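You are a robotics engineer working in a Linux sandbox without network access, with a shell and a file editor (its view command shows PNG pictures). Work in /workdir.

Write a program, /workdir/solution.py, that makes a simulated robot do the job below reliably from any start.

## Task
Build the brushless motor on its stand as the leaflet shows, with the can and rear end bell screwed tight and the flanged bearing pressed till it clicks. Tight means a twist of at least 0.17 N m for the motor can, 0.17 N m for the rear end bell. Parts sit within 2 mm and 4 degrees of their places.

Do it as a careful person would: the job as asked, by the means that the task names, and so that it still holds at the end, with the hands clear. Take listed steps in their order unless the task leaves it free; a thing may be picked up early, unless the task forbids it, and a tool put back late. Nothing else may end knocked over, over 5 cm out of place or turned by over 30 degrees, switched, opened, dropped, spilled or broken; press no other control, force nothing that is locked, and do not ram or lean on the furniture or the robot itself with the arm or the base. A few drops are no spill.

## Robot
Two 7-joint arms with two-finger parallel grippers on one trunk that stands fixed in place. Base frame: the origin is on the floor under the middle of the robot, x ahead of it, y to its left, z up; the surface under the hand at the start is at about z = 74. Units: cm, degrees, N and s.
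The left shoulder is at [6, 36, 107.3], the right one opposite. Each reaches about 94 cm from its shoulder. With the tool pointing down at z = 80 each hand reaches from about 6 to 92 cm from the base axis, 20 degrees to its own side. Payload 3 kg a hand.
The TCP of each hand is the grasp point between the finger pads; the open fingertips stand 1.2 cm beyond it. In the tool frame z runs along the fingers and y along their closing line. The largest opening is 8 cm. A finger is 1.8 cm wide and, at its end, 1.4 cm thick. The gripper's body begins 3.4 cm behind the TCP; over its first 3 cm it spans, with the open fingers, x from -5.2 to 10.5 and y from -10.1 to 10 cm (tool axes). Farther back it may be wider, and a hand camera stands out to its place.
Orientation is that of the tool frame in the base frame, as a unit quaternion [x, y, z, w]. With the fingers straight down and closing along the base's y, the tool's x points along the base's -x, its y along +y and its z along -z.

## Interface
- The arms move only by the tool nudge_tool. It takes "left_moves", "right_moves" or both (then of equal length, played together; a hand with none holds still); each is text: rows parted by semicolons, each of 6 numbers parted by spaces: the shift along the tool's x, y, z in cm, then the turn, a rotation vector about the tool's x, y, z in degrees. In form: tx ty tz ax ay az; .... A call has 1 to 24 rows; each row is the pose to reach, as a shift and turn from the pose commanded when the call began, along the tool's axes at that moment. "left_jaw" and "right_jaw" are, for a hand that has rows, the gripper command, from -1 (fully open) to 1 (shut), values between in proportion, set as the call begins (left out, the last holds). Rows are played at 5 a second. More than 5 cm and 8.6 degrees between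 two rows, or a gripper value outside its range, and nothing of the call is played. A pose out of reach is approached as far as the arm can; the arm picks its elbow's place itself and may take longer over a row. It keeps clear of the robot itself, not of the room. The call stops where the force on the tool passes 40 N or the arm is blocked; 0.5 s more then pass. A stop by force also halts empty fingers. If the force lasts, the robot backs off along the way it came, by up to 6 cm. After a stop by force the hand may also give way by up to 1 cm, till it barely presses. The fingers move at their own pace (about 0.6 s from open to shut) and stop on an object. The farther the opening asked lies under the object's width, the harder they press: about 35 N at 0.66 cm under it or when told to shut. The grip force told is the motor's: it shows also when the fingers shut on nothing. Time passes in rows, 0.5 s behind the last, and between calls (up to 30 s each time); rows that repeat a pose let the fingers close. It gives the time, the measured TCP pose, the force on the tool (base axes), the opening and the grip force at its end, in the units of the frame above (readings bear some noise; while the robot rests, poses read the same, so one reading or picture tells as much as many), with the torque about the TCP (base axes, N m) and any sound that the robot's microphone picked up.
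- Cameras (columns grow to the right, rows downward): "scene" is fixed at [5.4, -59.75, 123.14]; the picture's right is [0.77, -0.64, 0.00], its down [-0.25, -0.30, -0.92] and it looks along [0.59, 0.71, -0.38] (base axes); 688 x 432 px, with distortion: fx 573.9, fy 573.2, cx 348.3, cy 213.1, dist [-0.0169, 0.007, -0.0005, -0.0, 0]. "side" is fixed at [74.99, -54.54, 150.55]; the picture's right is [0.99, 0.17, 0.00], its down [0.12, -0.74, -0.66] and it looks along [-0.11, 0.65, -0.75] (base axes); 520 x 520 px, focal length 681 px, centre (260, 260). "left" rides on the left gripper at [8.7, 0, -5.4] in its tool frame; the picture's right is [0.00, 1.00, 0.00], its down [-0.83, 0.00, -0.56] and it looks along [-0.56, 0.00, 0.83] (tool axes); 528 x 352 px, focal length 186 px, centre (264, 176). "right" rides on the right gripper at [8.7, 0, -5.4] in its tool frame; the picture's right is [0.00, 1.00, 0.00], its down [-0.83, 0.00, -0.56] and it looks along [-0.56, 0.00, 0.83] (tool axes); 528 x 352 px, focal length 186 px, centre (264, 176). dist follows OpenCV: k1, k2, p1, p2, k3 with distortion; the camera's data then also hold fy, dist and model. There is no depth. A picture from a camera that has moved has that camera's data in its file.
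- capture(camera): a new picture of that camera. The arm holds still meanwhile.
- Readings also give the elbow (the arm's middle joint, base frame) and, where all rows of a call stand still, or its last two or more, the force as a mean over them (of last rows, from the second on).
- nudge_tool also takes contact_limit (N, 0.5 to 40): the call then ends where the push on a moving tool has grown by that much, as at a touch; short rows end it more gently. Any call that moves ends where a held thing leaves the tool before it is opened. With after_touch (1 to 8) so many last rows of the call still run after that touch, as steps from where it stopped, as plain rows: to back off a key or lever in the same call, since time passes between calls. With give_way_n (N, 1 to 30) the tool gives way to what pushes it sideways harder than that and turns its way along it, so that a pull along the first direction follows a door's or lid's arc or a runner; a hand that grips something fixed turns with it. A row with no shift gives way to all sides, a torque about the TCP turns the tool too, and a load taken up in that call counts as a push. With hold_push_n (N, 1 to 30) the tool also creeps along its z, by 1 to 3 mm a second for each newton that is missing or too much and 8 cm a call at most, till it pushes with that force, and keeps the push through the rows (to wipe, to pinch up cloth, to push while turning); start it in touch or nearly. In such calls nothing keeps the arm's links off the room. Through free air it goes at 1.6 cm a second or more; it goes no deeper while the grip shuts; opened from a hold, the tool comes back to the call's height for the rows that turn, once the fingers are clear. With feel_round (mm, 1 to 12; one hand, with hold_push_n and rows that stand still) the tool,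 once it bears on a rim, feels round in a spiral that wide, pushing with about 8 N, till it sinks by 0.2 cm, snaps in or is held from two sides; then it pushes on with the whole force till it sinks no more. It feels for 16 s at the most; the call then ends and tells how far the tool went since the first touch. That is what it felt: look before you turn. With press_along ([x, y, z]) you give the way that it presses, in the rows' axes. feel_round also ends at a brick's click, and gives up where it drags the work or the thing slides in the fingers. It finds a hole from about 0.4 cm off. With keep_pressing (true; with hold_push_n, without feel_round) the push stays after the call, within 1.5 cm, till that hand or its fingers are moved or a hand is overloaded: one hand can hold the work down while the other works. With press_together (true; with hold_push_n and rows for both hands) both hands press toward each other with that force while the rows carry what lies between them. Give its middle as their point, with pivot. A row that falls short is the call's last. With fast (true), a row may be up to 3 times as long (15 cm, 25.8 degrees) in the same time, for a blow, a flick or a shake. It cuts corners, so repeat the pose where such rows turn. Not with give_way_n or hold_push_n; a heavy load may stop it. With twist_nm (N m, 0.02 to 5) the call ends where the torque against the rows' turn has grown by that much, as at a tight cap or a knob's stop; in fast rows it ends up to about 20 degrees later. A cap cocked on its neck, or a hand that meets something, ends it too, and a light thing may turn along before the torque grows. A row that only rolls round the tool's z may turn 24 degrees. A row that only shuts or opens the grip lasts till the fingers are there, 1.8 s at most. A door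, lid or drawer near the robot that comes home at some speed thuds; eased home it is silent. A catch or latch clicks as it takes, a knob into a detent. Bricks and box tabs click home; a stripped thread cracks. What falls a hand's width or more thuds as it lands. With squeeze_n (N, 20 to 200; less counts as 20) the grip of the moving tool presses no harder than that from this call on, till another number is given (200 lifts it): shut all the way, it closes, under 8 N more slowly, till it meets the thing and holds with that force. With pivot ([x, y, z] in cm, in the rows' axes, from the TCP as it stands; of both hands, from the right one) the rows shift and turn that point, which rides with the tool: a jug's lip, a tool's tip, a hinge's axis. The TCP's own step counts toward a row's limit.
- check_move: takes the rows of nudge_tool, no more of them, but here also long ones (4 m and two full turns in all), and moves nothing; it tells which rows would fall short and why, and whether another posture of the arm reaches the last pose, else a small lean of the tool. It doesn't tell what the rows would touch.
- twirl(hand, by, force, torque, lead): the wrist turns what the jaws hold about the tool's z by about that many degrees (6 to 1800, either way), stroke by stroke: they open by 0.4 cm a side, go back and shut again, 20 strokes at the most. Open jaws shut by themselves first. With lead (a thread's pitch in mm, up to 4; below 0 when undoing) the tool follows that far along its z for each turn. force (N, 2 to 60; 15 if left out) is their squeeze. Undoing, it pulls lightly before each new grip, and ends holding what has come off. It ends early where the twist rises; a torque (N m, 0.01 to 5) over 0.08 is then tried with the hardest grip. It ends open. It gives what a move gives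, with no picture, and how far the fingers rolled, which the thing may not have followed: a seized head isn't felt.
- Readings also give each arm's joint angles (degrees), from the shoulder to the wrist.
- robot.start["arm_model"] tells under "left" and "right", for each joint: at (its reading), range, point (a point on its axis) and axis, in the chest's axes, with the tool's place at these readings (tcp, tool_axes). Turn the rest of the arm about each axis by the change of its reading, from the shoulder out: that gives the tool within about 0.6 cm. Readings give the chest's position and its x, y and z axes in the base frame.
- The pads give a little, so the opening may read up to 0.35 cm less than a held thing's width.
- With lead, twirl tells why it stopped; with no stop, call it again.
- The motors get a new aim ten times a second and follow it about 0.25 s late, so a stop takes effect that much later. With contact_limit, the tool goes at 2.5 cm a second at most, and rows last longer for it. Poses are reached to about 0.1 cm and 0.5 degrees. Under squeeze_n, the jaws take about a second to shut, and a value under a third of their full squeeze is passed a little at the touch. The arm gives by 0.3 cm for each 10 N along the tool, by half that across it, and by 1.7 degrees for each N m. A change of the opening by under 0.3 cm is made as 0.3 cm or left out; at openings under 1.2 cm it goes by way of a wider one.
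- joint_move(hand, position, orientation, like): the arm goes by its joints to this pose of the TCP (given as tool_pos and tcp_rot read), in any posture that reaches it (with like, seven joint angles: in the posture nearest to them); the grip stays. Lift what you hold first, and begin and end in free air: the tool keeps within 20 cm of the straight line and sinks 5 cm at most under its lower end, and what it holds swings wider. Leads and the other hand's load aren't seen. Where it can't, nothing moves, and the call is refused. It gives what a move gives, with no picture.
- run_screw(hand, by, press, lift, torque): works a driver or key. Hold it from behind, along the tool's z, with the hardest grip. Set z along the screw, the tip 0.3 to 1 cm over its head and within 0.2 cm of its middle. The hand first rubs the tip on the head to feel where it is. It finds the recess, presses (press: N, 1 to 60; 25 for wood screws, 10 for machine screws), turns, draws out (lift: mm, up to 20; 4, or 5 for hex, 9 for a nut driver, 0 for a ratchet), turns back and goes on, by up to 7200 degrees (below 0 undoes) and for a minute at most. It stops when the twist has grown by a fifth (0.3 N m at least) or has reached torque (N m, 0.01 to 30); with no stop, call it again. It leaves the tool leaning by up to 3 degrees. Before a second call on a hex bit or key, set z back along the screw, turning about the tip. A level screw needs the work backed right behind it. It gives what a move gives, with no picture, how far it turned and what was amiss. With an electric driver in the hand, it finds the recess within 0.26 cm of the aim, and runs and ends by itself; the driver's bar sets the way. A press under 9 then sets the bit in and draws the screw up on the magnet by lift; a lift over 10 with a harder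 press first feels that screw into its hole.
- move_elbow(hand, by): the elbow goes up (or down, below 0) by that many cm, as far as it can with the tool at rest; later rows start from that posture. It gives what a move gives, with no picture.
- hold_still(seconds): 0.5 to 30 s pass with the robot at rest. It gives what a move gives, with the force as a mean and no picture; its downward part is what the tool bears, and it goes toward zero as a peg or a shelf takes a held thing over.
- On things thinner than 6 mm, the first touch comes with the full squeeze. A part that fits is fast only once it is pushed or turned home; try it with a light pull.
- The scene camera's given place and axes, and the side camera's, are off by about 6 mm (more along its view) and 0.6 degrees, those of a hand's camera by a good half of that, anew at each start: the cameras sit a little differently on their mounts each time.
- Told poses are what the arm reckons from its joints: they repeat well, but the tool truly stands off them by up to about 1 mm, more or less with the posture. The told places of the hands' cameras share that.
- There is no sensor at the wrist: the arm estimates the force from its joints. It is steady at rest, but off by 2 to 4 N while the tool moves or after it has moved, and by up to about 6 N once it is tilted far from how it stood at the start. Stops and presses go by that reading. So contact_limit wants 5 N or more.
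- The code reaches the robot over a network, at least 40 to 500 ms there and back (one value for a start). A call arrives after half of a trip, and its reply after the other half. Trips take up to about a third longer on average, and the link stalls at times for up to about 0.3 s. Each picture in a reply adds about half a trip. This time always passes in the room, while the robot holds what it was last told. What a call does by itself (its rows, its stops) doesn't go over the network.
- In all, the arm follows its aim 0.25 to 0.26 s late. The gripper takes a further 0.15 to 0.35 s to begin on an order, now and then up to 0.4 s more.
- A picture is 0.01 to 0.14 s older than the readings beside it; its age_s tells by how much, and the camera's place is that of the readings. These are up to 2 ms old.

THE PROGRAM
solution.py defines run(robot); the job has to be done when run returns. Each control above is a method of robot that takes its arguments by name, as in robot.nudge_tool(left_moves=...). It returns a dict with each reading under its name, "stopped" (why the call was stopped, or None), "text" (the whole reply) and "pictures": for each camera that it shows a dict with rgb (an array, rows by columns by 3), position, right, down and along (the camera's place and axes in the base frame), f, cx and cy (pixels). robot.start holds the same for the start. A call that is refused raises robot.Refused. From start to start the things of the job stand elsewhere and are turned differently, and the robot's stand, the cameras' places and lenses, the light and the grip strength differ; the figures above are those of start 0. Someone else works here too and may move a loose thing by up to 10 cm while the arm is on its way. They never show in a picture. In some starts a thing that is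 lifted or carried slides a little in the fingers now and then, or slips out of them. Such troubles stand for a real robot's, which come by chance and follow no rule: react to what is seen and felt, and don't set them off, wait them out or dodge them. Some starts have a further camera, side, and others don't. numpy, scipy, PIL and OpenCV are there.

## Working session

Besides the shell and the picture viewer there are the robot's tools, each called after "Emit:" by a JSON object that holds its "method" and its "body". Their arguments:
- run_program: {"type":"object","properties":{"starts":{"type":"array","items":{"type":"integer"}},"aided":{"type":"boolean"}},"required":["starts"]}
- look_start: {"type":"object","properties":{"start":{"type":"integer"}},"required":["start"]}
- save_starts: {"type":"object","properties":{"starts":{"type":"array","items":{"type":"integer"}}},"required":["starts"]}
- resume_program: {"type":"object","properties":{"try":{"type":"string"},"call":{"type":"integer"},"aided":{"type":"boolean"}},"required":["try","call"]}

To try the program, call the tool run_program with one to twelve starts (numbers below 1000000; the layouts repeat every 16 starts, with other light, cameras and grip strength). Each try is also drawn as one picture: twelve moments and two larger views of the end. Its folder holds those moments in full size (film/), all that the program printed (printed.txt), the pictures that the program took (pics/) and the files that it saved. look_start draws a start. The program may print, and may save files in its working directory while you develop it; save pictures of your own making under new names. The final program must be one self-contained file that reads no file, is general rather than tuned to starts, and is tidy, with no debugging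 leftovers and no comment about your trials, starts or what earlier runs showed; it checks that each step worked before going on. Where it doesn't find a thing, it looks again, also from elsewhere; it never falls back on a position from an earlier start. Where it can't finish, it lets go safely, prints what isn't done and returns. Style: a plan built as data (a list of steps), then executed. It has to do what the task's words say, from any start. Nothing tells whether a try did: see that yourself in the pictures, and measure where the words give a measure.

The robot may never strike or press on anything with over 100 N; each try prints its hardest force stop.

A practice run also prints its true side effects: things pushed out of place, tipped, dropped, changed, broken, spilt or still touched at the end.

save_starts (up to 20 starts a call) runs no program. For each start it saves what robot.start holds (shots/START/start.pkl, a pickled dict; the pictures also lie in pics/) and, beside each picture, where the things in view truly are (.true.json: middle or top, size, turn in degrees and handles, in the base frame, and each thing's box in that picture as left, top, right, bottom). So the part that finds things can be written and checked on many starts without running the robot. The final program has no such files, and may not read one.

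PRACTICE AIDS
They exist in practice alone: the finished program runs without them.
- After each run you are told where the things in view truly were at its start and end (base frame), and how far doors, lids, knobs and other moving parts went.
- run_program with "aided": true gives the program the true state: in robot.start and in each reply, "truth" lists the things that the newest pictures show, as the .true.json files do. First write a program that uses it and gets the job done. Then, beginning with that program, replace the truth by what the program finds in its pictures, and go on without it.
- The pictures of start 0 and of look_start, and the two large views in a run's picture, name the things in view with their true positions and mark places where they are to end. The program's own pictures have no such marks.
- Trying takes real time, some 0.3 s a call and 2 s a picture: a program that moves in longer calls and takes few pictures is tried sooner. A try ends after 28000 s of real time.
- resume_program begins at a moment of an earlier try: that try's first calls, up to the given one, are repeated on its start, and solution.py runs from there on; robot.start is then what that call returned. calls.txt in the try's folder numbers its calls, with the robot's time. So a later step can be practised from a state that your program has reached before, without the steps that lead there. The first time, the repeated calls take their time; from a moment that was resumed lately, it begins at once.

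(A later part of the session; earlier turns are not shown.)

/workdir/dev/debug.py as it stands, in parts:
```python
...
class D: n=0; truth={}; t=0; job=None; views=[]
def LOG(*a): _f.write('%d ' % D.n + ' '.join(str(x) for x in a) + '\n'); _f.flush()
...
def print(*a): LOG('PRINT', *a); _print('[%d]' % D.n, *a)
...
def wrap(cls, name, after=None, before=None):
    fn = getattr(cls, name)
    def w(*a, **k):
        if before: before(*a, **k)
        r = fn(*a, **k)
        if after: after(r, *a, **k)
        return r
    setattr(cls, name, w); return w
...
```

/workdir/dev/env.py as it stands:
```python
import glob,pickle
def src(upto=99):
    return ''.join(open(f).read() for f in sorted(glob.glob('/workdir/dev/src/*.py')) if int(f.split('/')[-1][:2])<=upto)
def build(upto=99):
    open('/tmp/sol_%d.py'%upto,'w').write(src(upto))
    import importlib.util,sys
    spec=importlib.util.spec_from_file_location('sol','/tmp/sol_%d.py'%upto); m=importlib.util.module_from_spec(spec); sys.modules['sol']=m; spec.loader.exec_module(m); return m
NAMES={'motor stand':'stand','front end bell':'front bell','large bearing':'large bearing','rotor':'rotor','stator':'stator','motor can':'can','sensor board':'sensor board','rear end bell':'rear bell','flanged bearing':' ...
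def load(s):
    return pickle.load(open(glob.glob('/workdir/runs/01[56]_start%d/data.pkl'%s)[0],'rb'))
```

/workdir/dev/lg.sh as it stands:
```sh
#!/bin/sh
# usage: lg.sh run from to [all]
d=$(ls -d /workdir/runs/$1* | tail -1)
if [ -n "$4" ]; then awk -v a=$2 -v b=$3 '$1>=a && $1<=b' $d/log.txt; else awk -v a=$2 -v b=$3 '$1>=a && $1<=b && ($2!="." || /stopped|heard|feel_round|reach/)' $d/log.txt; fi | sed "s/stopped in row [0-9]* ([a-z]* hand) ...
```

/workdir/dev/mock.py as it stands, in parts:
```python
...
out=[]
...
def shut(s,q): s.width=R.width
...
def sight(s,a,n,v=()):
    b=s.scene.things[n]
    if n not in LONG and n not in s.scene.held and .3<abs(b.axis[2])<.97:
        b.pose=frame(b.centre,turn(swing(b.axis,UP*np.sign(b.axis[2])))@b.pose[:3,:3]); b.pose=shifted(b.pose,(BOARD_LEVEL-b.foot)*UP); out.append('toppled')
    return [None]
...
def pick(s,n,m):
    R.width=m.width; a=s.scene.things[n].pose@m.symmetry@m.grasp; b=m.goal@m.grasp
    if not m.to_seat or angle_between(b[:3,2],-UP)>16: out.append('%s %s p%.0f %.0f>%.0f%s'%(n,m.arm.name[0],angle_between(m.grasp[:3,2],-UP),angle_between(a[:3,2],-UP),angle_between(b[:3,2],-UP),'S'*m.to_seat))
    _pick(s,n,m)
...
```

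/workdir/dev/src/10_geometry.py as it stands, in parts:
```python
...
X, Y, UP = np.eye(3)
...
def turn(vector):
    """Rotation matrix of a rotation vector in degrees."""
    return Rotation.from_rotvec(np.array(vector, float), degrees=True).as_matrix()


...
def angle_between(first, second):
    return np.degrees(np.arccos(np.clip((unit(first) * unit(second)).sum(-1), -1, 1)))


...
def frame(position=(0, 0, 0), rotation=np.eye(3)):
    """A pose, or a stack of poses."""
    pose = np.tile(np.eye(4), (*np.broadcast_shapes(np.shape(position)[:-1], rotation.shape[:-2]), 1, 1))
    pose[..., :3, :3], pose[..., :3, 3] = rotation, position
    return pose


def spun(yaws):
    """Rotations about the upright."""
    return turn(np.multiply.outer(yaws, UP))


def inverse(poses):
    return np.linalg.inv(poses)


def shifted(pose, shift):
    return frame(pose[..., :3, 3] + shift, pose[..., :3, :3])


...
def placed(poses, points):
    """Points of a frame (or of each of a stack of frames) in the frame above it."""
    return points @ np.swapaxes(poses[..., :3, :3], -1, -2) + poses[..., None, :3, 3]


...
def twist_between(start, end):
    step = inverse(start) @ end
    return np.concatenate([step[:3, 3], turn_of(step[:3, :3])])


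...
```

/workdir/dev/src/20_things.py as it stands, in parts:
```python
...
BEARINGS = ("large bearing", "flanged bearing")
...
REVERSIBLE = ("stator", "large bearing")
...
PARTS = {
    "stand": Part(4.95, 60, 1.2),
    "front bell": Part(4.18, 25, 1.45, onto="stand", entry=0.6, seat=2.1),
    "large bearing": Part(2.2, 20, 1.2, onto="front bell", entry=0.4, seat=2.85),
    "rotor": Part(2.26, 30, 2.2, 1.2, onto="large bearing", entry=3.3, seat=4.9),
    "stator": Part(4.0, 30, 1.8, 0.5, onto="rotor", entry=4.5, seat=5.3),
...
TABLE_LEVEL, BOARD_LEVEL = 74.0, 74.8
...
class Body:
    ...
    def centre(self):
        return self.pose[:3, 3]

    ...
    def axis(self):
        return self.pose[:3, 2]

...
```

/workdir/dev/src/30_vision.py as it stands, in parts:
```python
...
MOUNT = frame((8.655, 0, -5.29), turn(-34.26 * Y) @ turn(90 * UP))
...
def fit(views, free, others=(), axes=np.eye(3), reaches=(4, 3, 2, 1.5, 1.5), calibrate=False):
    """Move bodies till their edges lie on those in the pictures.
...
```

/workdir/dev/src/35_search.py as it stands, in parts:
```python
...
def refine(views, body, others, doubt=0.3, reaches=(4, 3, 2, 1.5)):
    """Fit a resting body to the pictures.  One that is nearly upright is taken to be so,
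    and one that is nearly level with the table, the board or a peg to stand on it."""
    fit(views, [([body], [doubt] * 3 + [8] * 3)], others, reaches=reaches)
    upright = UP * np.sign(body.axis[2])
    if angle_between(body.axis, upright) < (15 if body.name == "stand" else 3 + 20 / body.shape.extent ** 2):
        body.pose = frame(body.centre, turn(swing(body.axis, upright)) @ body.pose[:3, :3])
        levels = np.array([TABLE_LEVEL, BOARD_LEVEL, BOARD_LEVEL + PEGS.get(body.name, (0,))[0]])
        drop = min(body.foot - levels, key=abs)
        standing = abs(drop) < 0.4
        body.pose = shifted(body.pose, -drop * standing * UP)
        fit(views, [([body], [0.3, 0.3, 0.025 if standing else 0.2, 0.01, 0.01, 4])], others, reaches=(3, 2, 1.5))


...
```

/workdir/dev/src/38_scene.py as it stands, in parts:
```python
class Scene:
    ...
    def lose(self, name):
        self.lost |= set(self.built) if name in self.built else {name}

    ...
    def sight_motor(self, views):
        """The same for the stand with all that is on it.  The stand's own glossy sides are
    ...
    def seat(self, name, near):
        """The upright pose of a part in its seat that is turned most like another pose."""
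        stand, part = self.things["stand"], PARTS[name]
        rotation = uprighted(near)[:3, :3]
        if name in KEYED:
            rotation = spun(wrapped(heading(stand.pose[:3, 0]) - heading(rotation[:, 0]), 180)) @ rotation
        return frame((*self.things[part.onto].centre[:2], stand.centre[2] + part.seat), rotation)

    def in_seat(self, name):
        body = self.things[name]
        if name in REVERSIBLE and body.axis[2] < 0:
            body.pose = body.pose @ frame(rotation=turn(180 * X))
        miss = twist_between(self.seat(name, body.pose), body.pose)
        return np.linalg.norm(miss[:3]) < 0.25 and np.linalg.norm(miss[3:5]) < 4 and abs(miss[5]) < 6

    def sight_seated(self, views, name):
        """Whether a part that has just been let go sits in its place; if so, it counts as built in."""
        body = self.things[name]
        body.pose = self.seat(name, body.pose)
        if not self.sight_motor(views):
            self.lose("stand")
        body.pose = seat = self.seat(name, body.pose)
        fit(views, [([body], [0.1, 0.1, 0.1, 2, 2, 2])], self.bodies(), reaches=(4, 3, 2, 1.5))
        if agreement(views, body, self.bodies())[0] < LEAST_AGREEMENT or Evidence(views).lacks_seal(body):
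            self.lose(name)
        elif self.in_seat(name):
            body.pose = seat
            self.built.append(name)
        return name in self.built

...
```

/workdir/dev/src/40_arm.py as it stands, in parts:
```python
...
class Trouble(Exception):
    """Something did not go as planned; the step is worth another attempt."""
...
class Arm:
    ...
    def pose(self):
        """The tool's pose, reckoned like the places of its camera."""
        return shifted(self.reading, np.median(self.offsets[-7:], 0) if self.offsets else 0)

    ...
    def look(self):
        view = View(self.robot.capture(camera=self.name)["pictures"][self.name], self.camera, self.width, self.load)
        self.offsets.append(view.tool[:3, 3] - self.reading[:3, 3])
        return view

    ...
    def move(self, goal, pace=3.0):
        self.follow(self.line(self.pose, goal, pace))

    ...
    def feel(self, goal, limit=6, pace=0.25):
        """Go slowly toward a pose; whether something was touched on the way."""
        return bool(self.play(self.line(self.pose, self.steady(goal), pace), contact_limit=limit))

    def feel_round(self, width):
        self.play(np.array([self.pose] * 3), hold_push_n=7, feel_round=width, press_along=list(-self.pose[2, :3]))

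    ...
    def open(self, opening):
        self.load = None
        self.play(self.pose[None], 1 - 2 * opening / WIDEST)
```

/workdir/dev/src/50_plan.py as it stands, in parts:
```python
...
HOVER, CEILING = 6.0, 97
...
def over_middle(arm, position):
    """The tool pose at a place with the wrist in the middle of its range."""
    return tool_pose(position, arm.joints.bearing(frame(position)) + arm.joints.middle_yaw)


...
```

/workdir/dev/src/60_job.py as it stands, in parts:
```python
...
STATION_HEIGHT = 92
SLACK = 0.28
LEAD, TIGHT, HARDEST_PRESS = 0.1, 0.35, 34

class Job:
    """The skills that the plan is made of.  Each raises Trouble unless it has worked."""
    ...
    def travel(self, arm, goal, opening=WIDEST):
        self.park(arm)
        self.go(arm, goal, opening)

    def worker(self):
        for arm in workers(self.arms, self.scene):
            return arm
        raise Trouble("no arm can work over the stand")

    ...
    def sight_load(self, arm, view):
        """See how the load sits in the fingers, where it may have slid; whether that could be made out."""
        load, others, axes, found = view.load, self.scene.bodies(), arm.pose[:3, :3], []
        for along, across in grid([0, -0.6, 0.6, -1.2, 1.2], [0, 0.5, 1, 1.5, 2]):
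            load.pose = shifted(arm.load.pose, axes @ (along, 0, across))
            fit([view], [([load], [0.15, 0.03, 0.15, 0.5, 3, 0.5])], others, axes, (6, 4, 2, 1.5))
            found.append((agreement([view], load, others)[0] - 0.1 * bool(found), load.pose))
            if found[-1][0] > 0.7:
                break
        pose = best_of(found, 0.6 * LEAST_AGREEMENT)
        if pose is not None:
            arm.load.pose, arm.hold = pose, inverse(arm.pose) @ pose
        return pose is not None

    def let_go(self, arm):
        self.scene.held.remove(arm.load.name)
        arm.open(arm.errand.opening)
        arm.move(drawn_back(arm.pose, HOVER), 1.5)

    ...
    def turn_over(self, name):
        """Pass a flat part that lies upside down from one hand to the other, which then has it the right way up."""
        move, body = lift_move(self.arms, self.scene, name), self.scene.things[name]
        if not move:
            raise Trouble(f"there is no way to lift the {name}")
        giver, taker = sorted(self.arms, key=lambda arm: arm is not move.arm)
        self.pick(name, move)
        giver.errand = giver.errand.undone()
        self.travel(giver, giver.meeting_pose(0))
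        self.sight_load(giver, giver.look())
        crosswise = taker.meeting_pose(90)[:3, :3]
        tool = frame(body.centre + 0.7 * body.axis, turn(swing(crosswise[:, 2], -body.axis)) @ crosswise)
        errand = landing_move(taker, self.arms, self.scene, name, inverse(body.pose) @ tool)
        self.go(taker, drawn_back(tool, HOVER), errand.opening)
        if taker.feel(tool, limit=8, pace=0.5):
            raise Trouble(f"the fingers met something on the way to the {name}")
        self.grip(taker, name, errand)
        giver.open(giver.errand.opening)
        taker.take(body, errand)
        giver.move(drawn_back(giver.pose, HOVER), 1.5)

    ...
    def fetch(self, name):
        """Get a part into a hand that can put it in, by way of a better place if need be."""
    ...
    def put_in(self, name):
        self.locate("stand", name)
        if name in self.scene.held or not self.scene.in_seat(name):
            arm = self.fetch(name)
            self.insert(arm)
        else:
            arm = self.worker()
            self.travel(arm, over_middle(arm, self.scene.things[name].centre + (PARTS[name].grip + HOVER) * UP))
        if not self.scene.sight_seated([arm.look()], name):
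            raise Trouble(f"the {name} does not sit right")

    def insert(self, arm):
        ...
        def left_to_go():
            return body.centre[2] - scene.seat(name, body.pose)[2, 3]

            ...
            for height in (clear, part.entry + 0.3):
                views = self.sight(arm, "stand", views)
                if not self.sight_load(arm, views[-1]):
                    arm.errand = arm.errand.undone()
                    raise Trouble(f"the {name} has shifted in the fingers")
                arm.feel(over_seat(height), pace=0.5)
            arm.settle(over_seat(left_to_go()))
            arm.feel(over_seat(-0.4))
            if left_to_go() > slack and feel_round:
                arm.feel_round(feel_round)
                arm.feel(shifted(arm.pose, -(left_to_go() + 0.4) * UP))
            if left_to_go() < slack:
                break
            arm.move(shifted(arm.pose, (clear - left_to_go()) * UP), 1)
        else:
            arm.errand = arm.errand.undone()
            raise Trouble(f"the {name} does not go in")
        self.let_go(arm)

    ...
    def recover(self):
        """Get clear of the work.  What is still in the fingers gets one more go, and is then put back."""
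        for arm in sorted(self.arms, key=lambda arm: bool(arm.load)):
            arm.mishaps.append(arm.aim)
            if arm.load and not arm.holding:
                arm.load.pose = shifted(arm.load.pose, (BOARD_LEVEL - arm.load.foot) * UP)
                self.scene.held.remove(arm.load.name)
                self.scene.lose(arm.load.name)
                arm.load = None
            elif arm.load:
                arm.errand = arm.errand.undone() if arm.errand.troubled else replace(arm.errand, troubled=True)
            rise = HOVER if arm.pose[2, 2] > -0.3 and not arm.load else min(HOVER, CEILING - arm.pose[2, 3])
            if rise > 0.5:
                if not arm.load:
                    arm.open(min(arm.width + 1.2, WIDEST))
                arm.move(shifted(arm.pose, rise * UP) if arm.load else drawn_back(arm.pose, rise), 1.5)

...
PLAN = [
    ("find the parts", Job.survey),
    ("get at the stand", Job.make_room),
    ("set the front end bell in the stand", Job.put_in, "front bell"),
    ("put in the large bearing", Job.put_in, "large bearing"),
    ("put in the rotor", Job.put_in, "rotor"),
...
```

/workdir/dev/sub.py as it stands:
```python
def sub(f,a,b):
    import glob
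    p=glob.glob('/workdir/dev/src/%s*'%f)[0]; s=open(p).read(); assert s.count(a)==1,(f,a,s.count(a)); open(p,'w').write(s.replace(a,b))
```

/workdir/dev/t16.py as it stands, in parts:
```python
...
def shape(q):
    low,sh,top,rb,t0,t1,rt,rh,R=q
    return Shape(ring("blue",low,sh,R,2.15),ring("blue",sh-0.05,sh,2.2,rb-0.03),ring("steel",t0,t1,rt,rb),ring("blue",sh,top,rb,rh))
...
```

```bash
cd /workdir/dev; cat > t30.py <<'EOF'
"""true slides in the fingers"""
from pm import *
import re,collections
tot=0
for pat in sys.argv[1:]:
  for d in sorted(glob.glob('/workdir/runs/%s*'%pat)):
    L=open(d+'/log.txt').read().splitlines(); prev=None
    for l in L:
        m=re.match(r'(\d+) (sight True|load) (.*?) est \[(.*?)\] tilt (\S+) ERR \[(.*?)\] true tilt (\d+)',l)
        if not m: continue
        n=int(m[1]); T=pickle.load(open(d+'/v%03d.pkl'%n,'rb'))['told']@inverse(MOUNT); est=np.array(m[4].split(),float); tr=est-np.array(m[6].split(),float)
        h=placed(inverse(T),tr[None])[0]; he=placed(inverse(T),est[None])[0]
        if m[2]=='load' and prev is not None and prev[0]==m[3]:
            tot+=1; s=h-prev[1]
            if max(abs(s[0]),abs(s[2]))>.27: print(d[14:],n,m[3],prev[3],'true slide',s,'est',he-prev[2],'gravity',-T[2,:3],'tilt',m[5],m[7])
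        prev=(m[3],h,he,m[2])
print(tot)
EOF
python t30.py 024 025 028 029 031 034 035
```

```text
024_start6 185 can load true slide [-0.06 -0.01  0.39] est [-0.03  0.    0.33] gravity [-0.02  0.    1.  ] tilt 1.2 0
024_start7 153 stator sight True true slide [0.3  0.09 0.05] est [ 0.16 -0.01 -0.15] gravity [-0.87  0.    0.49] tilt 2.9 1
025_start11 34 front bell sight True true slide [ 0.34 -0.05 -0.19] est [ 0.14  0.   -0.15] gravity [-0.01  0.    1.  ] tilt 0.4 0
025_start2 101 stator sight True true slide [ 0.14 -0.05  1.58] est [ 0.05 -0.04 -0.08] gravity [-0.01 -0.    1.  ] tilt 5.0 1
025_start2 148 stator load true slide [ 0.45 -0.03 -0.02] est [0.43 0.   0.04] gravity [ 0.39 -0.    0.92] tilt 7.8 1
028_start10 260 sensor board sight True true slide [ 0.04  0.06 -0.34] est [-0.08  0.04 -0.32] gravity [-0. -0.  1.] tilt 0.7 0
028_start12 212 sensor board sight True true slide [-0.04  0.   -0.54] est [-0.05 -0.04 -0.45] gravity [0.26 0.   0.97] tilt 1.0 2
028_start13 114 can sight True true slide [0.48 0.07 0.12] est [ 0.18  0.04 -0.04] gravity [-0.87  0.    0.5 ] tilt 0.5 0
028_start13 234 sensor board sight True true slide [-0.01 -0.02 -0.4 ] est [-0.24  0.01 -0.35] gravity [ 0.26 -0.    0.97] tilt 1.1 2
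028_start13 257 sensor board sight True true slide [-0.3   0.06 -0.23] est [-0.61 -0.01  0.21] gravity [-0. -0.  1.] tilt 8.6 6
028_start14 274 sensor board sight True true slide [-0.11 -0.09 -0.3 ] est [-0.16 -0.05 -0.13] gravity [-0. -0.  1.] tilt 1.2 0
028_start15 155 can sight True true slide [-0.41  0.08 -0.11] est [ 0.14  0.01 -0.16] gravity [-0.87  0.01  0.5 ] tilt 3.4 0
028_start15 278 sensor board sight True true slide [-0.    0.02 -0.43] est [-0.11  0.   -0.26] gravity [-0.  0.  1.] tilt 3.3 2
029_start16 308 sensor board sight True true slide [ 0.03 -0.01 -0.33] est [-0.12 -0.01 -0.12] gravity [ 0. -0.  1.] tilt 1.4 0
029_start17 261 sensor board sight True true slide [-0.01  0.01 -0.39] est [-0.08  0.09 -0.24] gravity [0. 0. 1.] tilt 1.1 2
029_start18 133 can sight True true slide [-0.28  0.22 -0.1 ] est [-0.02 -0.1   0.05] gravity [0.5  0.01 0.87] tilt 0.8 1
029_start18 213 sensor board sight True true slide [ 0.14  0.03 -0.55] est [-0.02  0.02 -0.43] gravity [ 0. -0.  1.] tilt 0.7 2
029_start18 237 sensor board sight True true slide [-0.07  0.01 -0.34] est [-0.2  -0.02 -0.28] gravity [-0. -0.  1.] tilt 3.9 6
029_start19 223 sensor board sight True true slide [ 0.03 -0.02 -0.33] est [-0.13 -0.05 -0.18] gravity [-0.01  0.    1.  ] tilt 1.5 2
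029_start20 150 can sight True true slide [-0.07  0.04  0.51] est [0.01 0.03 0.54] gravity [0.   0.01 1.  ] tilt 0.3 0
029_start20 243 sensor board sight True true slide [ 0.05 -0.08 -0.5 ] est [-0.14 -0.04 -0.3 ] gravity [-0. -0.  1.] tilt 1.2 2
029_start22 371 sensor board sight True true slide [-0.03 -0.05 -0.33] est [-0.16 -0.06 -0.14] gravity [0. 0. 1.] tilt 1.9 1
029_start23 323 sensor board sight True true slide [ 0.07  0.05 -0.45] est [-0.13  0.03 -0.28] gravity [-0.  0.  1.] tilt 0.6 1
029_start24 37 front bell sight True true slide [0.31 0.01 0.02] est [0.25 0.03 0.05] gravity [-0.5   0.01  0.86] tilt 1.0 1
029_start24 233 sensor board sight True true slide [-0.03  0.04 -0.43] est [-0.03  0.03 -0.31] gravity [-0. -0.  1.] tilt 0.9 2
034_start0 190 rotor sight True true slide [-0.14  0.09  0.29] est [-0.09  0.06  0.18] gravity [-0. -0.  1.] tilt 91.3 91
034_start0 444 sensor board sight True true slide [ 0.01  0.01 -0.36] est [-0.11 -0.03 -0.22] gravity [-0.  0.  1.] tilt 1.1 1
034_start2 397 sensor board sight True true slide [-0.01  0.05 -0.5 ] est [-0.12  0.04 -0.35] gravity [0. 0. 1.] tilt 1.3 3
034_start3 258 sensor board sight True true slide [ 0.03 -0.03 -0.36] est [-0.12 -0.01 -0.17] gravity [ 0. -0.  1.] tilt 1.4 1
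034_start4 146 can sight True true slide [ 0.28 -0.05 -0.07] est [0.15 0.   0.06] gravity [-0.87 -0.    0.5 ] tilt 3.3 1
034_start4 300 sensor board sight True true slide [-0.05  0.03 -0.45] est [-0.12  0.05 -0.38] gravity [-0.01 -0.    1.  ] tilt 0.5 2
034_start5 230 can sight True true slide [-0.32  0.08 -0.09] est [-0.32  0.02 -0.09] gravity [0.01 0.   1.  ] tilt 90.0 90
034_start5 374 sensor board sight True true slide [-0.15  0.02 -0.42] est [-0.2  -0.01 -0.35] gravity [0.26 0.   0.96] tilt 1.1 1
035_start10 382 sensor board sight True true slide [ 0.03  0.01 -0.29] est [-0.1   0.05 -0.2 ] gravity [-0.01  0.    1.  ] tilt 1.1 1
035_start11 178 can sight True true slide [-0.32 -0.03 -0.12] est [-0.07 -0.01 -0.09] gravity [0.51 0.01 0.86] tilt 0.4 1
035_start11 280 sensor board sight True true slide [ 0.16  0.03 -0.29] est [ 0.11  0.01 -0.19] gravity [-0.26 -0.    0.97] tilt 1.1 0
035_start6 200 can sight True true slide [-0.4   0.02  0.05] est [-0.19  0.01  0.16] gravity [ 0.5  -0.    0.87] tilt 3.1 4
035_start7 110 large bearing sight True true slide [-0.38 -0.1   0.27] est [-0.27 -0.07  0.1 ] gravity [ 0. -0.  1.] tilt 0.3 1
035_start7 414 sensor board sight True true slide [-0.23  0.1  -0.41] est [-0.33  0.1  -0.2 ] gravity [0.01 0.01 1.  ] tilt 1.6 1
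035_start8 66 front bell sight True true slide [-0.    0.11  0.64] est [-0.03  0.07  0.57] gravity [ 0.34 -0.94  0.01] tilt 90.2 90
035_start8 76 front bell load true slide [ 0.17 -0.15 -0.94] est [ 0.05 -0.03 -0.88] gravity [0.   0.01 1.  ] tilt 0.2 0
035_start8 394 rear bell load true slide [-0.31 -0.1  -0.67] est [-0.49 -0.03 -0.44] gravity [-0.01  0.    1.  ] tilt 0.9 2
702
```

```bash
cd /workdir/dev; cat > t31.py <<'EOF'
"""height at which each insertion stopped, by the joints alone"""
import sys,glob,re,collections,numpy as np
FINAL={'front bell':78.8,'large bearing':79.55,'rotor':81.6,'stator':82.0,'can':82.35,'sensor board':85.45,'rear bell':85.8,'flanged bearing':86.55}
START={'large bearing':75.75,'sensor board':75.95,'flanged bearing':75.75,'rear bell':75.67,'front bell':75.6,'rotor':79.8}
A=collections.defaultdict(list)
for pat in sys.argv[1:]:
  for d in sorted(glob.glob('/workdir/runs/%s*'%pat)):
    L=open(d+'/log.txt').read().splitlines(); name=None
    for l in L:
        if 'PICK' in l:
            m=re.match(r'\d+ PICK (.*?) (left|right) pitch (\d+) lean (\d+).*(True|False)',l); name=m[1] if m[5]=='True' and m[3]==m[4] and m[1] in START else None; z0=z1=None; fr=''
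        if not name: continue
        m=re.match(r'\d+ sight True .*? est \[(.*?)\]',l)
        if m: zs=float(m[1].split()[2])
        m=re.match(r'\d+ +\. . rows \d+ (\{.*?\}) \[(.*?)\]',l)
        if m and 'squeeze' in m[1]: z0=float(m[2].split(',')[2])
        if m and 'feel_round' in m[1]: fr='f'
        if m and 'TOUCH' in l and z0: z1=float(m[2].split(',')[2])
        m=re.match(r'\d+ SEATED (True|False)',l)
        if m and z1 and abs(zs-START[name])<.2: A[name].append((z1-z0+START[name]-FINAL[name],fr+('' if m[1]=='True' else '!'))); name=None
for n,a in A.items(): print(n,' '.join('%.2f%s'%x for x in sorted(a)))
EOF
python t31.py 024 025 028 029 031 034 035
```

```text
front bell -0.06 -0.06f -0.04 -0.04f -0.04f -0.02 -0.02 -0.02 -0.02f -0.02f -0.02f -0.01 -0.01 -0.00f 0.00 0.00 0.00 0.00 0.01 0.01 0.01 0.01 0.01 0.02 0.03 0.03 0.03 0.04 0.13 0.19 0.22
large bearing -0.01 0.00 0.03 0.04 0.04 0.05 0.05 0.05 0.06 0.07 0.07 0.08 0.08 0.08 0.09 0.09 0.10 0.10 0.11 0.11 0.12 0.12 0.13 0.13 0.14 0.14 0.14 0.14 0.14 0.20! 0.21 0.22 0.26! 0.29!
rotor -0.06 -0.04 -0.04 -0.04 -0.04 -0.03 -0.03 -0.03 -0.03 -0.02 -0.02 -0.02 -0.02 -0.02 -0.02 -0.02 -0.02 -0.02 -0.02 -0.02 -0.01 -0.01 0.00 0.01 0.01 0.01 0.01 0.02 0.03 0.03 0.10
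sensor board 0.01 0.04 0.05 0.06 0.08 0.09 0.10 0.10 0.11 0.11 0.11 0.13 0.14 0.15 0.18! 0.18 0.18 0.19 0.20 0.22 0.22 0.23! 0.24
flanged bearing -0.07 -0.04 -0.03 -0.03 -0.03 -0.01 0.00 0.01 0.01 0.02 0.03 0.03 0.03 0.03 0.05 0.08 0.18 0.21 0.24 0.24 0.24
rear bell -0.05 -0.03 -0.03 -0.02 -0.02 -0.01 -0.01 -0.01 0.00 0.00 0.00 0.00 0.01 0.01 0.01 0.01 0.01 0.02 0.03 0.04 0.12
```

```bash
cd /workdir/dev; cat > p.py <<'EOF'
from sub import sub
sub('60','''            fit([view], [([load], [0.15, 0.03, 0.15, 0.5, 3, 0.5])], others, axes, (6, 4, 2, 1.5))
''','''            sideways = 0.15 if found or load.shape.top > 0.5 else 0.03
            fit([view], [([load], [sideways, 0.03, 0.15, 0.5, 3, 0.5])], others, axes, (6, 4, 2, 1.5))
''')
sub('60','''        """See how the load sits in the fingers, where it may have slid; whether that could be made out."""
''','''        """See how the load sits in the fingers, where it may have slid; whether that could be made out.
        A thin part shows its distance poorly, so it is first taken to have slid only along the fingers."""
''')
sub('60','''        if name in self.scene.held or not self.scene.in_seat(name):
            arm = self.fetch(name)
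            self.insert(arm)
        else:
            arm = self.worker()
            self.travel(arm, over_middle(arm, self.scene.things[name].centre + (PARTS[name].grip + HOVER) * UP))
        if not self.scene.sight_seated([arm.look()], name):
            raise Trouble(f"the {name} does not sit right")
''','''        if name not in self.scene.held and self.scene.near_seat(name) and self.ease_in(name):
            return
        arm = self.fetch(name)
        self.insert(arm)
        if not self.scene.sight_seated([arm.look()], name):
            raise Trouble(f"the {name} does not sit right")

    def ease_in(self, name):
        """Look again at a part that is about in its place; whether it sits right.
        A bearing that is cocked in its bore is centred by the fingers, from two sides in turn."""
        arm, scene, part = self.worker(), self.scene, PARTS[name]

        def over_seat(yaw, height):
            return over_middle(arm, scene.seat(name, frame())[:3, 3] + (part.grip + height) * UP) @ frame(rotation=spun(yaw))

        self.travel(arm, over_seat(0, HOVER), part.opening)
        if scene.sight_seated([arm.look()], name) or name not in BEARINGS or scene.lost & {"stand", name}:
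            return name in scene.built
        for yaw in (-45, 45):
            arm.move(over_seat(yaw, 1.5))
            if not arm.feel(over_seat(yaw, 0.3), limit=8):
                arm.shut(part.squeeze)
                arm.open(part.opening)
            arm.move(over_seat(yaw, HOVER))
        return scene.sight_seated([arm.look()], name)
''')
sub('60','''            if left_to_go() > slack and feel_round:
                arm.feel_round(feel_round)
                arm.feel(shifted(arm.pose, -(left_to_go() + 0.4) * UP))
            if left_to_go() < slack:
                break
''','''            if left_to_go() < (SNUG if name in BEARINGS else slack):
                break
            if feel_round:
                arm.feel_round(feel_round)
                arm.feel(shifted(arm.pose, -(left_to_go() + 0.4) * UP))
                if left_to_go() < slack:
                    break
''')
sub('60','SLACK = 0.28\n','SLACK, SNUG = 0.28, 0.17\n')
sub('60','''            self.pick(name, move)
        raise Trouble(f"there is no way to take the {name}")
''','''            self.pick(name, move)
        if name not in self.scene.held:
            self.scene.lose(name)
        raise Trouble(f"there is no way to take the {name}")
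''')
sub('60','''            rise = HOVER if arm.pose[2, 2] > -0.3 and not arm.load else min(HOVER, CEILING - arm.pose[2, 3])
''','''            rise = min(HOVER, (CEILING if arm.load else STATION_HEIGHT) - arm.pose[2, 3])
            rise = HOVER if arm.pose[2, 2] > -0.3 and not arm.load else rise
''')
sub('38','''    def in_seat(self, name):
        body = self.things[name]
        if name in REVERSIBLE and body.axis[2] < 0:
            body.pose = body.pose @ frame(rotation=turn(180 * X))
        miss = twist_between(self.seat(name, body.pose), body.pose)
        return np.linalg.norm(miss[:3]) < 0.25 and np.linalg.norm(miss[3:5]) < 4 and abs(miss[5]) < 6
''','''    def near_seat(self, name, shift=0.9, tilt=30, spin=10):
        body = self.things[name]
        if name in REVERSIBLE and body.axis[2] < 0:
            body.pose = body.pose @ frame(rotation=turn(180 * X))
        miss = twist_between(self.seat(name, body.pose), body.pose)
        return np.linalg.norm(miss[:3]) < shift and np.linalg.norm(miss[3:5]) < tilt and abs(miss[5]) < spin
''')
sub('38','''        elif self.in_seat(name):''','''        elif self.near_seat(name, 0.25, 4, 6):''')
sub('35','''    if angle_between(body.axis, upright) < (15 if body.name == "stand" else 3 + 20 / body.shape.extent ** 2):
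''','''    vague = 15 if body.name == "stand" else 20 / body.shape.extent ** 2 * (body.foot < BOARD_LEVEL + 1.5) + 3
    if angle_between(body.axis, upright) < vague:
''')
EOF
python p.py; grep -n "in_seat" src/*.py mock.py debug.py x*.py; cat exp.py; cat x3.py | head -40
```

```text
import sys; sys.path.insert(0,'/workdir/dev')
from env import src
s=src()+open('/workdir/dev/debug.py').read()+open(sys.argv[1]).read()
compile(s,'solution.py','exec'); open('/workdir/solution.py','w').write(s)
def _run(robot):
    job=Job(robot)
    for number, (_, skill, *arguments) in enumerate(PLAN):
        for _ in range(ATTEMPTS):
            if attempt(robot, skill, job, *arguments): break
            attempt(robot, job.recover)
        else: print('FAILED'); return
    print('built')
```

```bash
cd /workdir/dev; cat > p.py <<'EOF'
from sub import sub
sub('60','''or scene.lost & {"stand", name}:''','''or "stand" in scene.lost:''')
sub('38','''        body.pose = self.seat(name, body.pose)
        if not self.sight_motor(views):''','''        body.pose = self.seat(name, body.pose)
        self.lost.discard(name)
        if not self.sight_motor(views):''')
EOF
python p.py; cat >> debug.py <<'EOF'
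wrap(Job, 'let_go', None, lambda j, a: a.errand.to_seat and LOG('LEFT', a.load.name, '%.2f' % (a.load.centre[2] - j.scene.seat(a.load.name, a.load.pose)[2, 3])))
EOF
cat > x4.py <<'EOF'
_insert=Job.insert; D.sloppy=set()
def insert(job,arm):
    name=arm.load.name
    if name in BEARINGS and name not in D.sloppy:
        D.sloppy.add(name); rng=np.random.default_rng(int(arm.robot.start['pictures']['left']['rgb'].sum())+len(name))
        off=spun(rng.uniform(0,360))[:,0]*rng.uniform(.28,.6); LOG('SLOPPY',off)
        goal=lambda h: shifted(job.scene.seat(name,arm.errand.goal),off+h*UP)@inverse(arm.hold)
        job.travel(arm,goal(5)); job.sight(arm,'stand'); arm.feel(goal(1),pace=.5); arm.feel(goal(-.4)); job.let_go(arm)
    else: _insert(job,arm)
Job.insert=insert
del PLAN[4:]
EOF
python exp.py x4.py
```

```text
(no output)
```

Emit:
{"method": "run_program", "body": {"starts": [0,3,7,9,12,14], "aided": true}}

```text
start 0: the program ran to its end; ended at 176 s after 83 calls; force stops 0; side effects: none; picture: runs/036_start0/film.png
truly, at the start (base frame, cm): motor stand middle [48.2, -5.6, 76.7], turned 50.0 degrees; front end bell middle [60.2, 5.3, 75.6], turned 7.0 degrees; large bearing middle [66.7, 21.6, 75.7], turned -88.0 degrees; rotor middle [57.5, 13.8, 79.8], turned -88.0 degrees; stator middle [67.4, 3.9, 77.2], turned -51.0 degrees; sensor board middle [67.7, -12.4, 75.9], turned -88.0 degrees; motor can middle [78.6, -16.0, 76.5], turned 14.0 degrees; rear end bell middle [74.8, 16.0, 75.4], turned 122.0 degrees; flanged bearing middle [58.2, -12.6, 75.7], turned -88.0 degrees; blue parts board middle [59.7, 4.4, 75.6], turned -88.0 degrees; motor leaflet middle [91.6, -6.0, 87.3], turned -94.0 degrees
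truly, at the end (base frame, cm): motor stand middle [48.2, -5.6, 76.7], turned 50.0 degrees; front end bell middle [48.3, -5.6, 78.8], turned 49.0 degrees; large bearing middle [48.3, -5.7, 79.5], turned -93.0 degrees; rotor middle [57.5, 13.8, 79.8], turned -88.0 degrees; stator middle [67.4, 3.9, 77.2], turned -51.0 degrees; sensor board middle [67.7, -12.4, 75.9], turned -88.0 degrees; motor can middle [78.6, -16.0, 76.5], turned 14.0 degrees; rear end bell middle [74.8, 16.0, 75.4], turned 122.0 degrees; flanged bearing middle [58.2, -12.6, 75.7], turned -88.0 degrees; blue parts board middle [59.7, 4.4, 75.6], turned -88.0 degrees; motor leaflet middle [91.6, -6.0, 87.3], turned -94.0 degrees
[67] Trouble: the large bearing does not sit right
[83] The motor is built.

start 3: the program ran to its end; ended at 140 s after 57 calls; force stops 0; side effects: none; picture: runs/036_start3/film.png
truly, at the start (base frame, cm): motor stand middle [59.5, -8.0, 76.7], turned 56.0 degrees; front end bell middle [59.0, 2.5, 75.6], turned 9.0 degrees; large bearing middle [77.6, 27.1, 75.7], turned -89.0 degrees; rotor middle [68.2, 19.5, 79.8], turned -89.0 degrees; stator middle [65.8, 30.3, 77.2], turned 140.0 degrees; sensor board middle [78.0, -6.9, 75.9], turned -89.0 degrees; motor can middle [60.9, 13.5, 77.3], turned 135.0 degrees; rear end bell middle [85.2, -9.2, 75.4], turned 0.0 degrees; flanged bearing middle [68.5, -7.0, 75.7], turned -89.0 degrees; blue parts board middle [70.3, 10.0, 75.6], turned -89.0 degrees
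truly, at the end (base frame, cm): motor stand middle [59.5, -8.0, 76.7], turned 56.0 degrees; front end bell middle [59.5, -8.0, 78.8], turned 58.0 degrees; large bearing middle [59.5, -8.0, 79.5], turned -93.0 degrees; rotor middle [68.2, 19.5, 79.8], turned -89.0 degrees; stator middle [65.8, 30.3, 77.2], turned 140.0 degrees; sensor board middle [78.0, -6.9, 75.9], turned -89.0 degrees; motor can middle [60.6, 13.7, 77.3], turned 136.0 degrees; rear end bell middle [85.2, -9.2, 75.4], turned 0.0 degrees; flanged bearing middle [68.5, -7.0, 75.7], turned -89.0 degrees; blue parts board middle [70.3, 10.0, 75.6], turned -89.0 degrees
[57] The motor is built.

start 7: the program ran to its end; ended at 363 s after 145 calls; force stops 0; side effects: none; picture: runs/036_start7/film.png
truly, at the start (base frame, cm): motor stand middle [80.2, -6.2, 76.7], turned -140.0 degrees; front end bell middle [60.6, -3.7, 75.6], turned 180.0 degrees; large bearing middle [76.2, 15.2, 75.7], turned -90.0 degrees; rotor middle [66.7, 7.7, 79.8], turned -90.0 degrees; stator middle [84.1, 14.8, 76.9], turned 100.0 degrees; sensor board middle [76.2, -18.8, 75.9], turned -90.0 degrees; motor can middle [58.3, 6.9, 77.3], turned -16.0 degrees; rear end bell middle [67.6, -2.3, 75.7], turned 174.0 degrees; flanged bearing middle [66.7, -18.8, 75.7], turned -90.0 degrees; blue parts board middle [68.7, -1.8, 75.6], turned -90.0 degrees
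truly, at the end (base frame, cm): motor stand middle [76.4, -8.4, 76.7], turned -140.0 degrees; front end bell middle [76.4, -8.4, 78.8], turned -140.0 degrees; large bearing middle [76.4, -8.4, 79.5], turned -60.0 degrees; rotor middle [66.7, 7.7, 79.8], turned -90.0 degrees; stator middle [84.1, 14.8, 76.9], turned 100.0 degrees; sensor board middle [76.2, -18.8, 75.9], turned -90.0 degrees; motor can middle [58.3, 6.9, 77.3], turned -16.0 degrees; rear end bell middle [67.6, -2.3, 75.7], turned 174.0 degrees; flanged bearing middle [66.7, -18.8, 75.7], turned -90.0 degrees; blue parts board middle [68.7, -1.8, 75.6], turned -90.0 degrees; motor leaflet middle [102.2, -2.6, 87.3], turned -93.0 degrees
[52] Trouble: the front bell slipped out of the fingers
[145] The motor is built.

start 9: the program ran to its end; ended at 187 s after 87 calls; force stops 0; side effects: none; picture: runs/036_start9/film.png
truly, at the start (base frame, cm): motor stand middle [46.7, -5.8, 76.7], turned 72.0 degrees; front end bell middle [74.2, 11.8, 75.6], turned -27.0 degrees; large bearing middle [69.0, 20.4, 75.7], turned -98.0 degrees; rotor middle [58.5, 14.4, 79.8], turned -98.0 degrees; stator middle [66.0, 12.6, 77.2], turned 78.0 degrees; sensor board middle [64.1, -13.2, 75.9], turned -98.0 degrees; motor can middle [73.7, 1.2, 77.1], turned -30.0 degrees; rear end bell middle [51.9, 9.3, 75.7], turned -4.0 degrees; flanged bearing middle [54.7, -11.8, 75.7], turned -98.0 degrees; blue parts board middle [59.1, 4.7, 75.6], turned -98.0 degrees; motor leaflet middle [89.5, 2.5, 87.3], turned -89.0 degrees
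truly, at the end (base frame, cm): motor stand middle [46.7, -5.8, 76.7], turned 72.0 degrees; front end bell middle [46.7, -5.8, 78.8], turned -108.0 degrees; large bearing middle [46.6, -5.8, 79.5], turned -78.0 degrees; rotor middle [58.5, 14.4, 79.8], turned -98.0 degrees; stator middle [66.0, 12.6, 77.2], turned 78.0 degrees; sensor board middle [64.1, -13.2, 75.9], turned -98.0 degrees; motor can middle [73.7, 1.2, 77.1], turned -30.0 degrees; rear end bell middle [51.9, 9.3, 75.7], turned -4.0 degrees; flanged bearing middle [54.7, -11.8, 75.7], turned -98.0 degrees; blue parts board middle [59.1, 4.7, 75.6], turned -98.0 degrees; motor leaflet middle [89.5, 2.5, 87.3], turned -89.0 degrees
[71] Trouble: the large bearing does not sit right
[87] The motor is built.

start 12: the program ran to its end; ended at 161 s after 73 calls; force stops 0; side effects: none; picture: runs/036_start12/film.png
truly, at the start (base frame, cm): motor stand middle [78.8, 11.6, 76.7], turned 4.0 degrees; front end bell middle [57.6, 10.4, 75.6], turned -142.0 degrees; large bearing middle [74.9, 21.9, 75.7], turned -95.0 degrees; rotor middle [64.8, 15.2, 79.8], turned -95.0 degrees; stator middle [58.6, 22.1, 77.2], turned -121.0 degrees; sensor board middle [72.1, -11.9, 75.9], turned -95.0 degrees; motor can middle [61.3, 2.6, 77.3], turned 71.0 degrees; rear end bell middle [55.9, -5.4, 75.7], turned -78.0 degrees; flanged bearing middle [62.6, -11.2, 75.7], turned -95.0 degrees; blue parts board middle [66.0, 5.6, 75.6], turned -95.0 degrees; motor leaflet middle [96.3, 3.0, 87.3], turned -87.0 degrees
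truly, at the end (base frame, cm): motor stand middle [78.8, 11.6, 76.7], turned 4.0 degrees; front end bell middle [78.8, 11.6, 78.8], turned -175.0 degrees; large bearing middle [78.8, 11.6, 79.5], turned -96.0 degrees; rotor middle [64.8, 15.2, 79.8], turned -95.0 degrees; stator middle [58.6, 22.1, 77.2], turned -121.0 degrees; sensor board middle [72.1, -11.9, 75.9], turned -95.0 degrees; motor can middle [61.4, 2.9, 77.3], turned 75.0 degrees; rear end bell middle [55.9, -5.4, 75.7], turned -78.0 degrees; flanged bearing middle [62.6, -11.2, 75.7], turned -95.0 degrees; blue parts board middle [66.0, 5.6, 75.6], turned -95.0 degrees; motor leaflet middle [96.3, 3.0, 87.3], turned -87.0 degrees
[58] Trouble: the large bearing does not sit right
[73] The motor is built.

start 14: the program ran to its end; ended at 201 s after 87 calls; force stops 0; side effects: none; picture: runs/036_start14/film.png
truly, at the start (base frame, cm): motor stand middle [52.8, 16.0, 76.7], turned -173.0 degrees; front end bell middle [53.1, -5.3, 75.6], turned -102.0 degrees; large bearing middle [70.1, 16.1, 75.7], turned -89.0 degrees; rotor middle [60.8, 8.4, 79.8], turned -89.0 degrees; stator middle [75.0, 8.5, 77.2], turned 90.0 degrees; sensor board middle [70.9, -17.9, 75.9], turned -89.0 degrees; motor can middle [52.8, 3.4, 77.3], turned 136.0 degrees; rear end bell middle [78.7, -14.1, 75.4], turned -39.0 degrees; flanged bearing middle [61.4, -18.1, 75.7], turned -89.0 degrees; blue parts board middle [63.0, -1.1, 75.6], turned -89.0 degrees; motor leaflet middle [96.3, -5.4, 87.3], turned -92.0 degrees
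truly, at the end (base frame, cm): motor stand middle [52.8, 16.0, 76.7], turned -173.0 degrees; front end bell middle [52.8, 16.0, 78.8], turned -173.0 degrees; large bearing middle [52.8, 16.0, 79.5], turned -97.0 degrees; rotor middle [60.8, 8.4, 79.8], turned -89.0 degrees; stator middle [75.0, 8.5, 77.2], turned 90.0 degrees; sensor board middle [70.9, -17.9, 75.9], turned -89.0 degrees; motor can middle [52.6, 3.6, 77.3], turned 138.0 degrees; rear end bell middle [78.7, -14.1, 75.4], turned -39.0 degrees; flanged bearing middle [61.4, -18.1, 75.7], turned -89.0 degrees; blue parts board middle [63.0, -1.1, 75.6], turned -89.0 degrees
[70] Trouble: the large bearing does not sit right
[87] The motor is built.
```

```bash
cd /workdir/dev; for s in 0 9 12 14; do grep -E "SLOPPY|SEATED .* large|PICK large" /workdir/runs/036_start$s/log.txt | cut -c1-150; done; W=150 sh lg.sh 036_start7 50 145 | grep -v "sight True" | head -40
```

```text
49 PICK large bearing left pitch 0 lean 0 to [48.24 -5.79 80.06] True
60 SLOPPY [-0.31  0.19  0.  ]
67 SEATED False large bearing est [48.25 -5.74 79.54] tilt 7.2 ERR [ 0.35 -0.34 -0.26] true tilt 18 ['0.56/242'] [47.9, -5.4, 79.8]
72 SEATED False large bearing est [48.02 -5.49 79.72] tilt 3.2 ERR [ 0.12 -0.09 -0.08] true tilt 18 ['0.66/264'] [47.9, -5.4, 79.8]
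83 SEATED True large bearing est [48.18 -5.67 79.63] tilt 0.0 ERR [-0.12  0.03  0.13] true tilt 0 ['0.80/256'] [48.3, -5.7, 79.5]
53 PICK large bearing left pitch 0 lean 0 to [46.7  -5.72 80.09] True
64 SLOPPY [0.36 0.11 0.  ]
71 SEATED False large bearing est [46.89 -5.86 79.59] tilt 5.4 ERR [-0.21 -0.16 -0.21] true tilt 18 ['0.56/232'] [47.1, -5.7, 79.8]
76 SEATED False large bearing est [47.05 -5.71 79.8 ] tilt 3.9 ERR [-0.05 -0.01  0.  ] true tilt 18 ['0.78/282'] [47.1, -5.7, 79.8]
87 SEATED True large bearing est [46.65 -5.81 79.63] tilt 0.0 ERR [ 0.05 -0.01  0.13] true tilt 0 ['0.86/265'] [46.6, -5.8, 79.5]
42 PICK large bearing left pitch 0 lean 0 to [78.92 11.65 80.06] True
51 SLOPPY [0.16 0.54 0.  ]
58 SEATED False large bearing est [78.98 11.87 79.89] tilt 4.6 ERR [-0.02 -0.03  0.09] true tilt 18 ['0.76/299'] [79.0, 11.9, 79.8]
62 SEATED False large bearing est [79.1  11.81 79.58] tilt 5.5 ERR [ 0.1  -0.09 -0.22] true tilt 18 ['0.59/253'] [79.0, 11.9, 79.8]
73 SEATED True large bearing est [78.88 11.67 79.6 ] tilt 0.0 ERR [0.08 0.07 0.1 ] true tilt 0 ['0.87/255'] [78.8, 11.6, 79.5]
53 PICK large bearing left pitch 0 lean 0 to [52.94 15.92 80.06] True
63 SLOPPY [ 0.51 -0.05  0.  ]
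70 SEATED False large bearing est [53.05 15.91 79.84] tilt 2.2 ERR [-0.15  0.01  0.04] true tilt 18 ['0.63/293'] [53.2, 15.9, 79.8]
76 SEATED False large bearing est [53.01 16.02 79.62] tilt 3.6 ERR [-0.19  0.12 -0.18] true tilt 18 ['0.69/259'] [53.2, 15.9, 79.8]
87 SEATED True large bearing est [52.7  15.89 79.6 ] tilt 0.0 ERR [-0.1  -0.11  0.1 ] true tilt 0 ['0.80/257'] [52.8, 16.0, 79.5]
52 . r rows 10 {} [75.89, -8.4, 84.93] f [-0.8, -0.2, 1.2] mz -0.07 w 1.6  the held thing left the tool; the commanded pose is now the measured one
52 PRINT Trouble: the front bell slipped out of the fingers
52 ===== recover cpu 42
52 LOST front bell
54 ===== put_in front bell cpu 42
70 seek: lost set()
70 PICK front bell left pitch 150 lean 19 to [70.61 -1.19 76.73] False
84 load front bell est [ 51.91 -1.22 100.91] tilt 79.8 ERR [0.01 0.08 0.01] tt 81 hold [0.1 0.01 1.18] [0.78/98]
95 load front bell est [ 58.37 -10.22 78.06] tilt 0.8 ERR [ 0.07 0.08 -0.04] tt 3 hold [-0.3 -0.04 0.63] [0.74/208]
97 . r rows 7 {cl: 6} [58.91, -10.17, 76.43] f [-1.3, -1.2, 2.2] mz 0.09 w 4.9  TOUCH; 
100 PICK front bell right pitch 0 lean 0 to [76.45 -8.37 79.27] True
110 motor True stand est [76.44 -8.37 76.67] tilt 0.9 ERR [ 0.04 0.03 -0.03] tt 0 [0.63/172]
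110 load front bell est [76.45 -8.1 83.23] tilt 0.6 ERR [ 0.05 0.1 -0.07] tt 0 hold [-0.11 -0.08 1.53] [0.96/167]
112 motor True stand est [76.47 -8.36 76.68] tilt 0.9 ERR [ 0.07 0.04 -0.02] tt 0 [0.41/95]
112 load front bell est [76.46 -8.44 80.43] tilt 0.4 ERR [ 0.06 0.06 -0.07] tt 0 hold [-0.08 -0.1 1.55] [0.98/167]
115 . r rows 5 {cl: 6} [76.53, -8.48, 80.85] f [-1.6, -2.5, 0.5] mz 0.04 w 4.0  TOUCH; 
118 motor True stand est [76.4 -8.33 76.67] tilt 0.9 ERR [ 0. 0.07 -0.03] tt 0 [0.64/171]
118 load front bell est [76.39 -8.33 83.37] tilt 0.1 ERR [-0.01 0.07 -0.13] tt 0 hold [-0.14 -0.09 1.58] [0.98/166]
120 motor True stand est [76.44 -8.35 76.68] tilt 0.9 ERR [ 0.04 0.05 -0.02] tt 0 [0.34/94]
120 load front bell est [76.43 -8.32 80.35] tilt 0.2 ERR [ 0.03 0.08 -0.05] tt 0 hold [-0.04 -0.06 1.51] [0.98/167]
123 . r rows 6 {cl: 6} [76.48, -8.48, 80.48] f [-0.4, -1.6, 2.5] mz -0.02 w 4.0  TOUCH; 
123 LEFT front bell -0.00
126 motor True stand est [76.44 -8.35 76.67] tilt 0.9 ERR [ 0.04 0.05 -0.03] tt 0 [0.38/116]
126 SEATED True front bell est [76.44 -8.35 78.77] tilt 0.0 ERR [ 0.04 0.05 -0.03] tt 0 [0.74/262] [76.4, -8.4, 78.8]
126 ===== put_in large bearing cpu 62
126 PICK large bearing left pitch 15 lean 15 to [76.44 -8.35 80.02] True
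138 SLOPPY [ 0.22 -0.21 0. ]
140 motor True front bell est [76.28 -8.34 78.82] tilt 0.0 ERR [-0.12 0.06 0.02] tt 0 [0.52/120, 0.86/231]
142 . l rows 6 {cl: 6} [76.72, -8.8, 81.23] f [0.3, 0.0, 0.7] mz 0.26 w 2.1  TOUCH; 
142 LEFT large bearing 0.30
145 motor True front bell est [76.33 -8.32 78.81] tilt 0.0 ERR [-0.07 0.08 0.01] tt 0 [0.57/124, 0.86/225]
145 SEATED True large bearing est [76.33 -8.32 79.56] tilt 0.0 ERR [-0.07 0.08 0.06] tt 0 [0.87/230] [76.4, -8.4, 79.5]
145 PRINT The motor is built.
```

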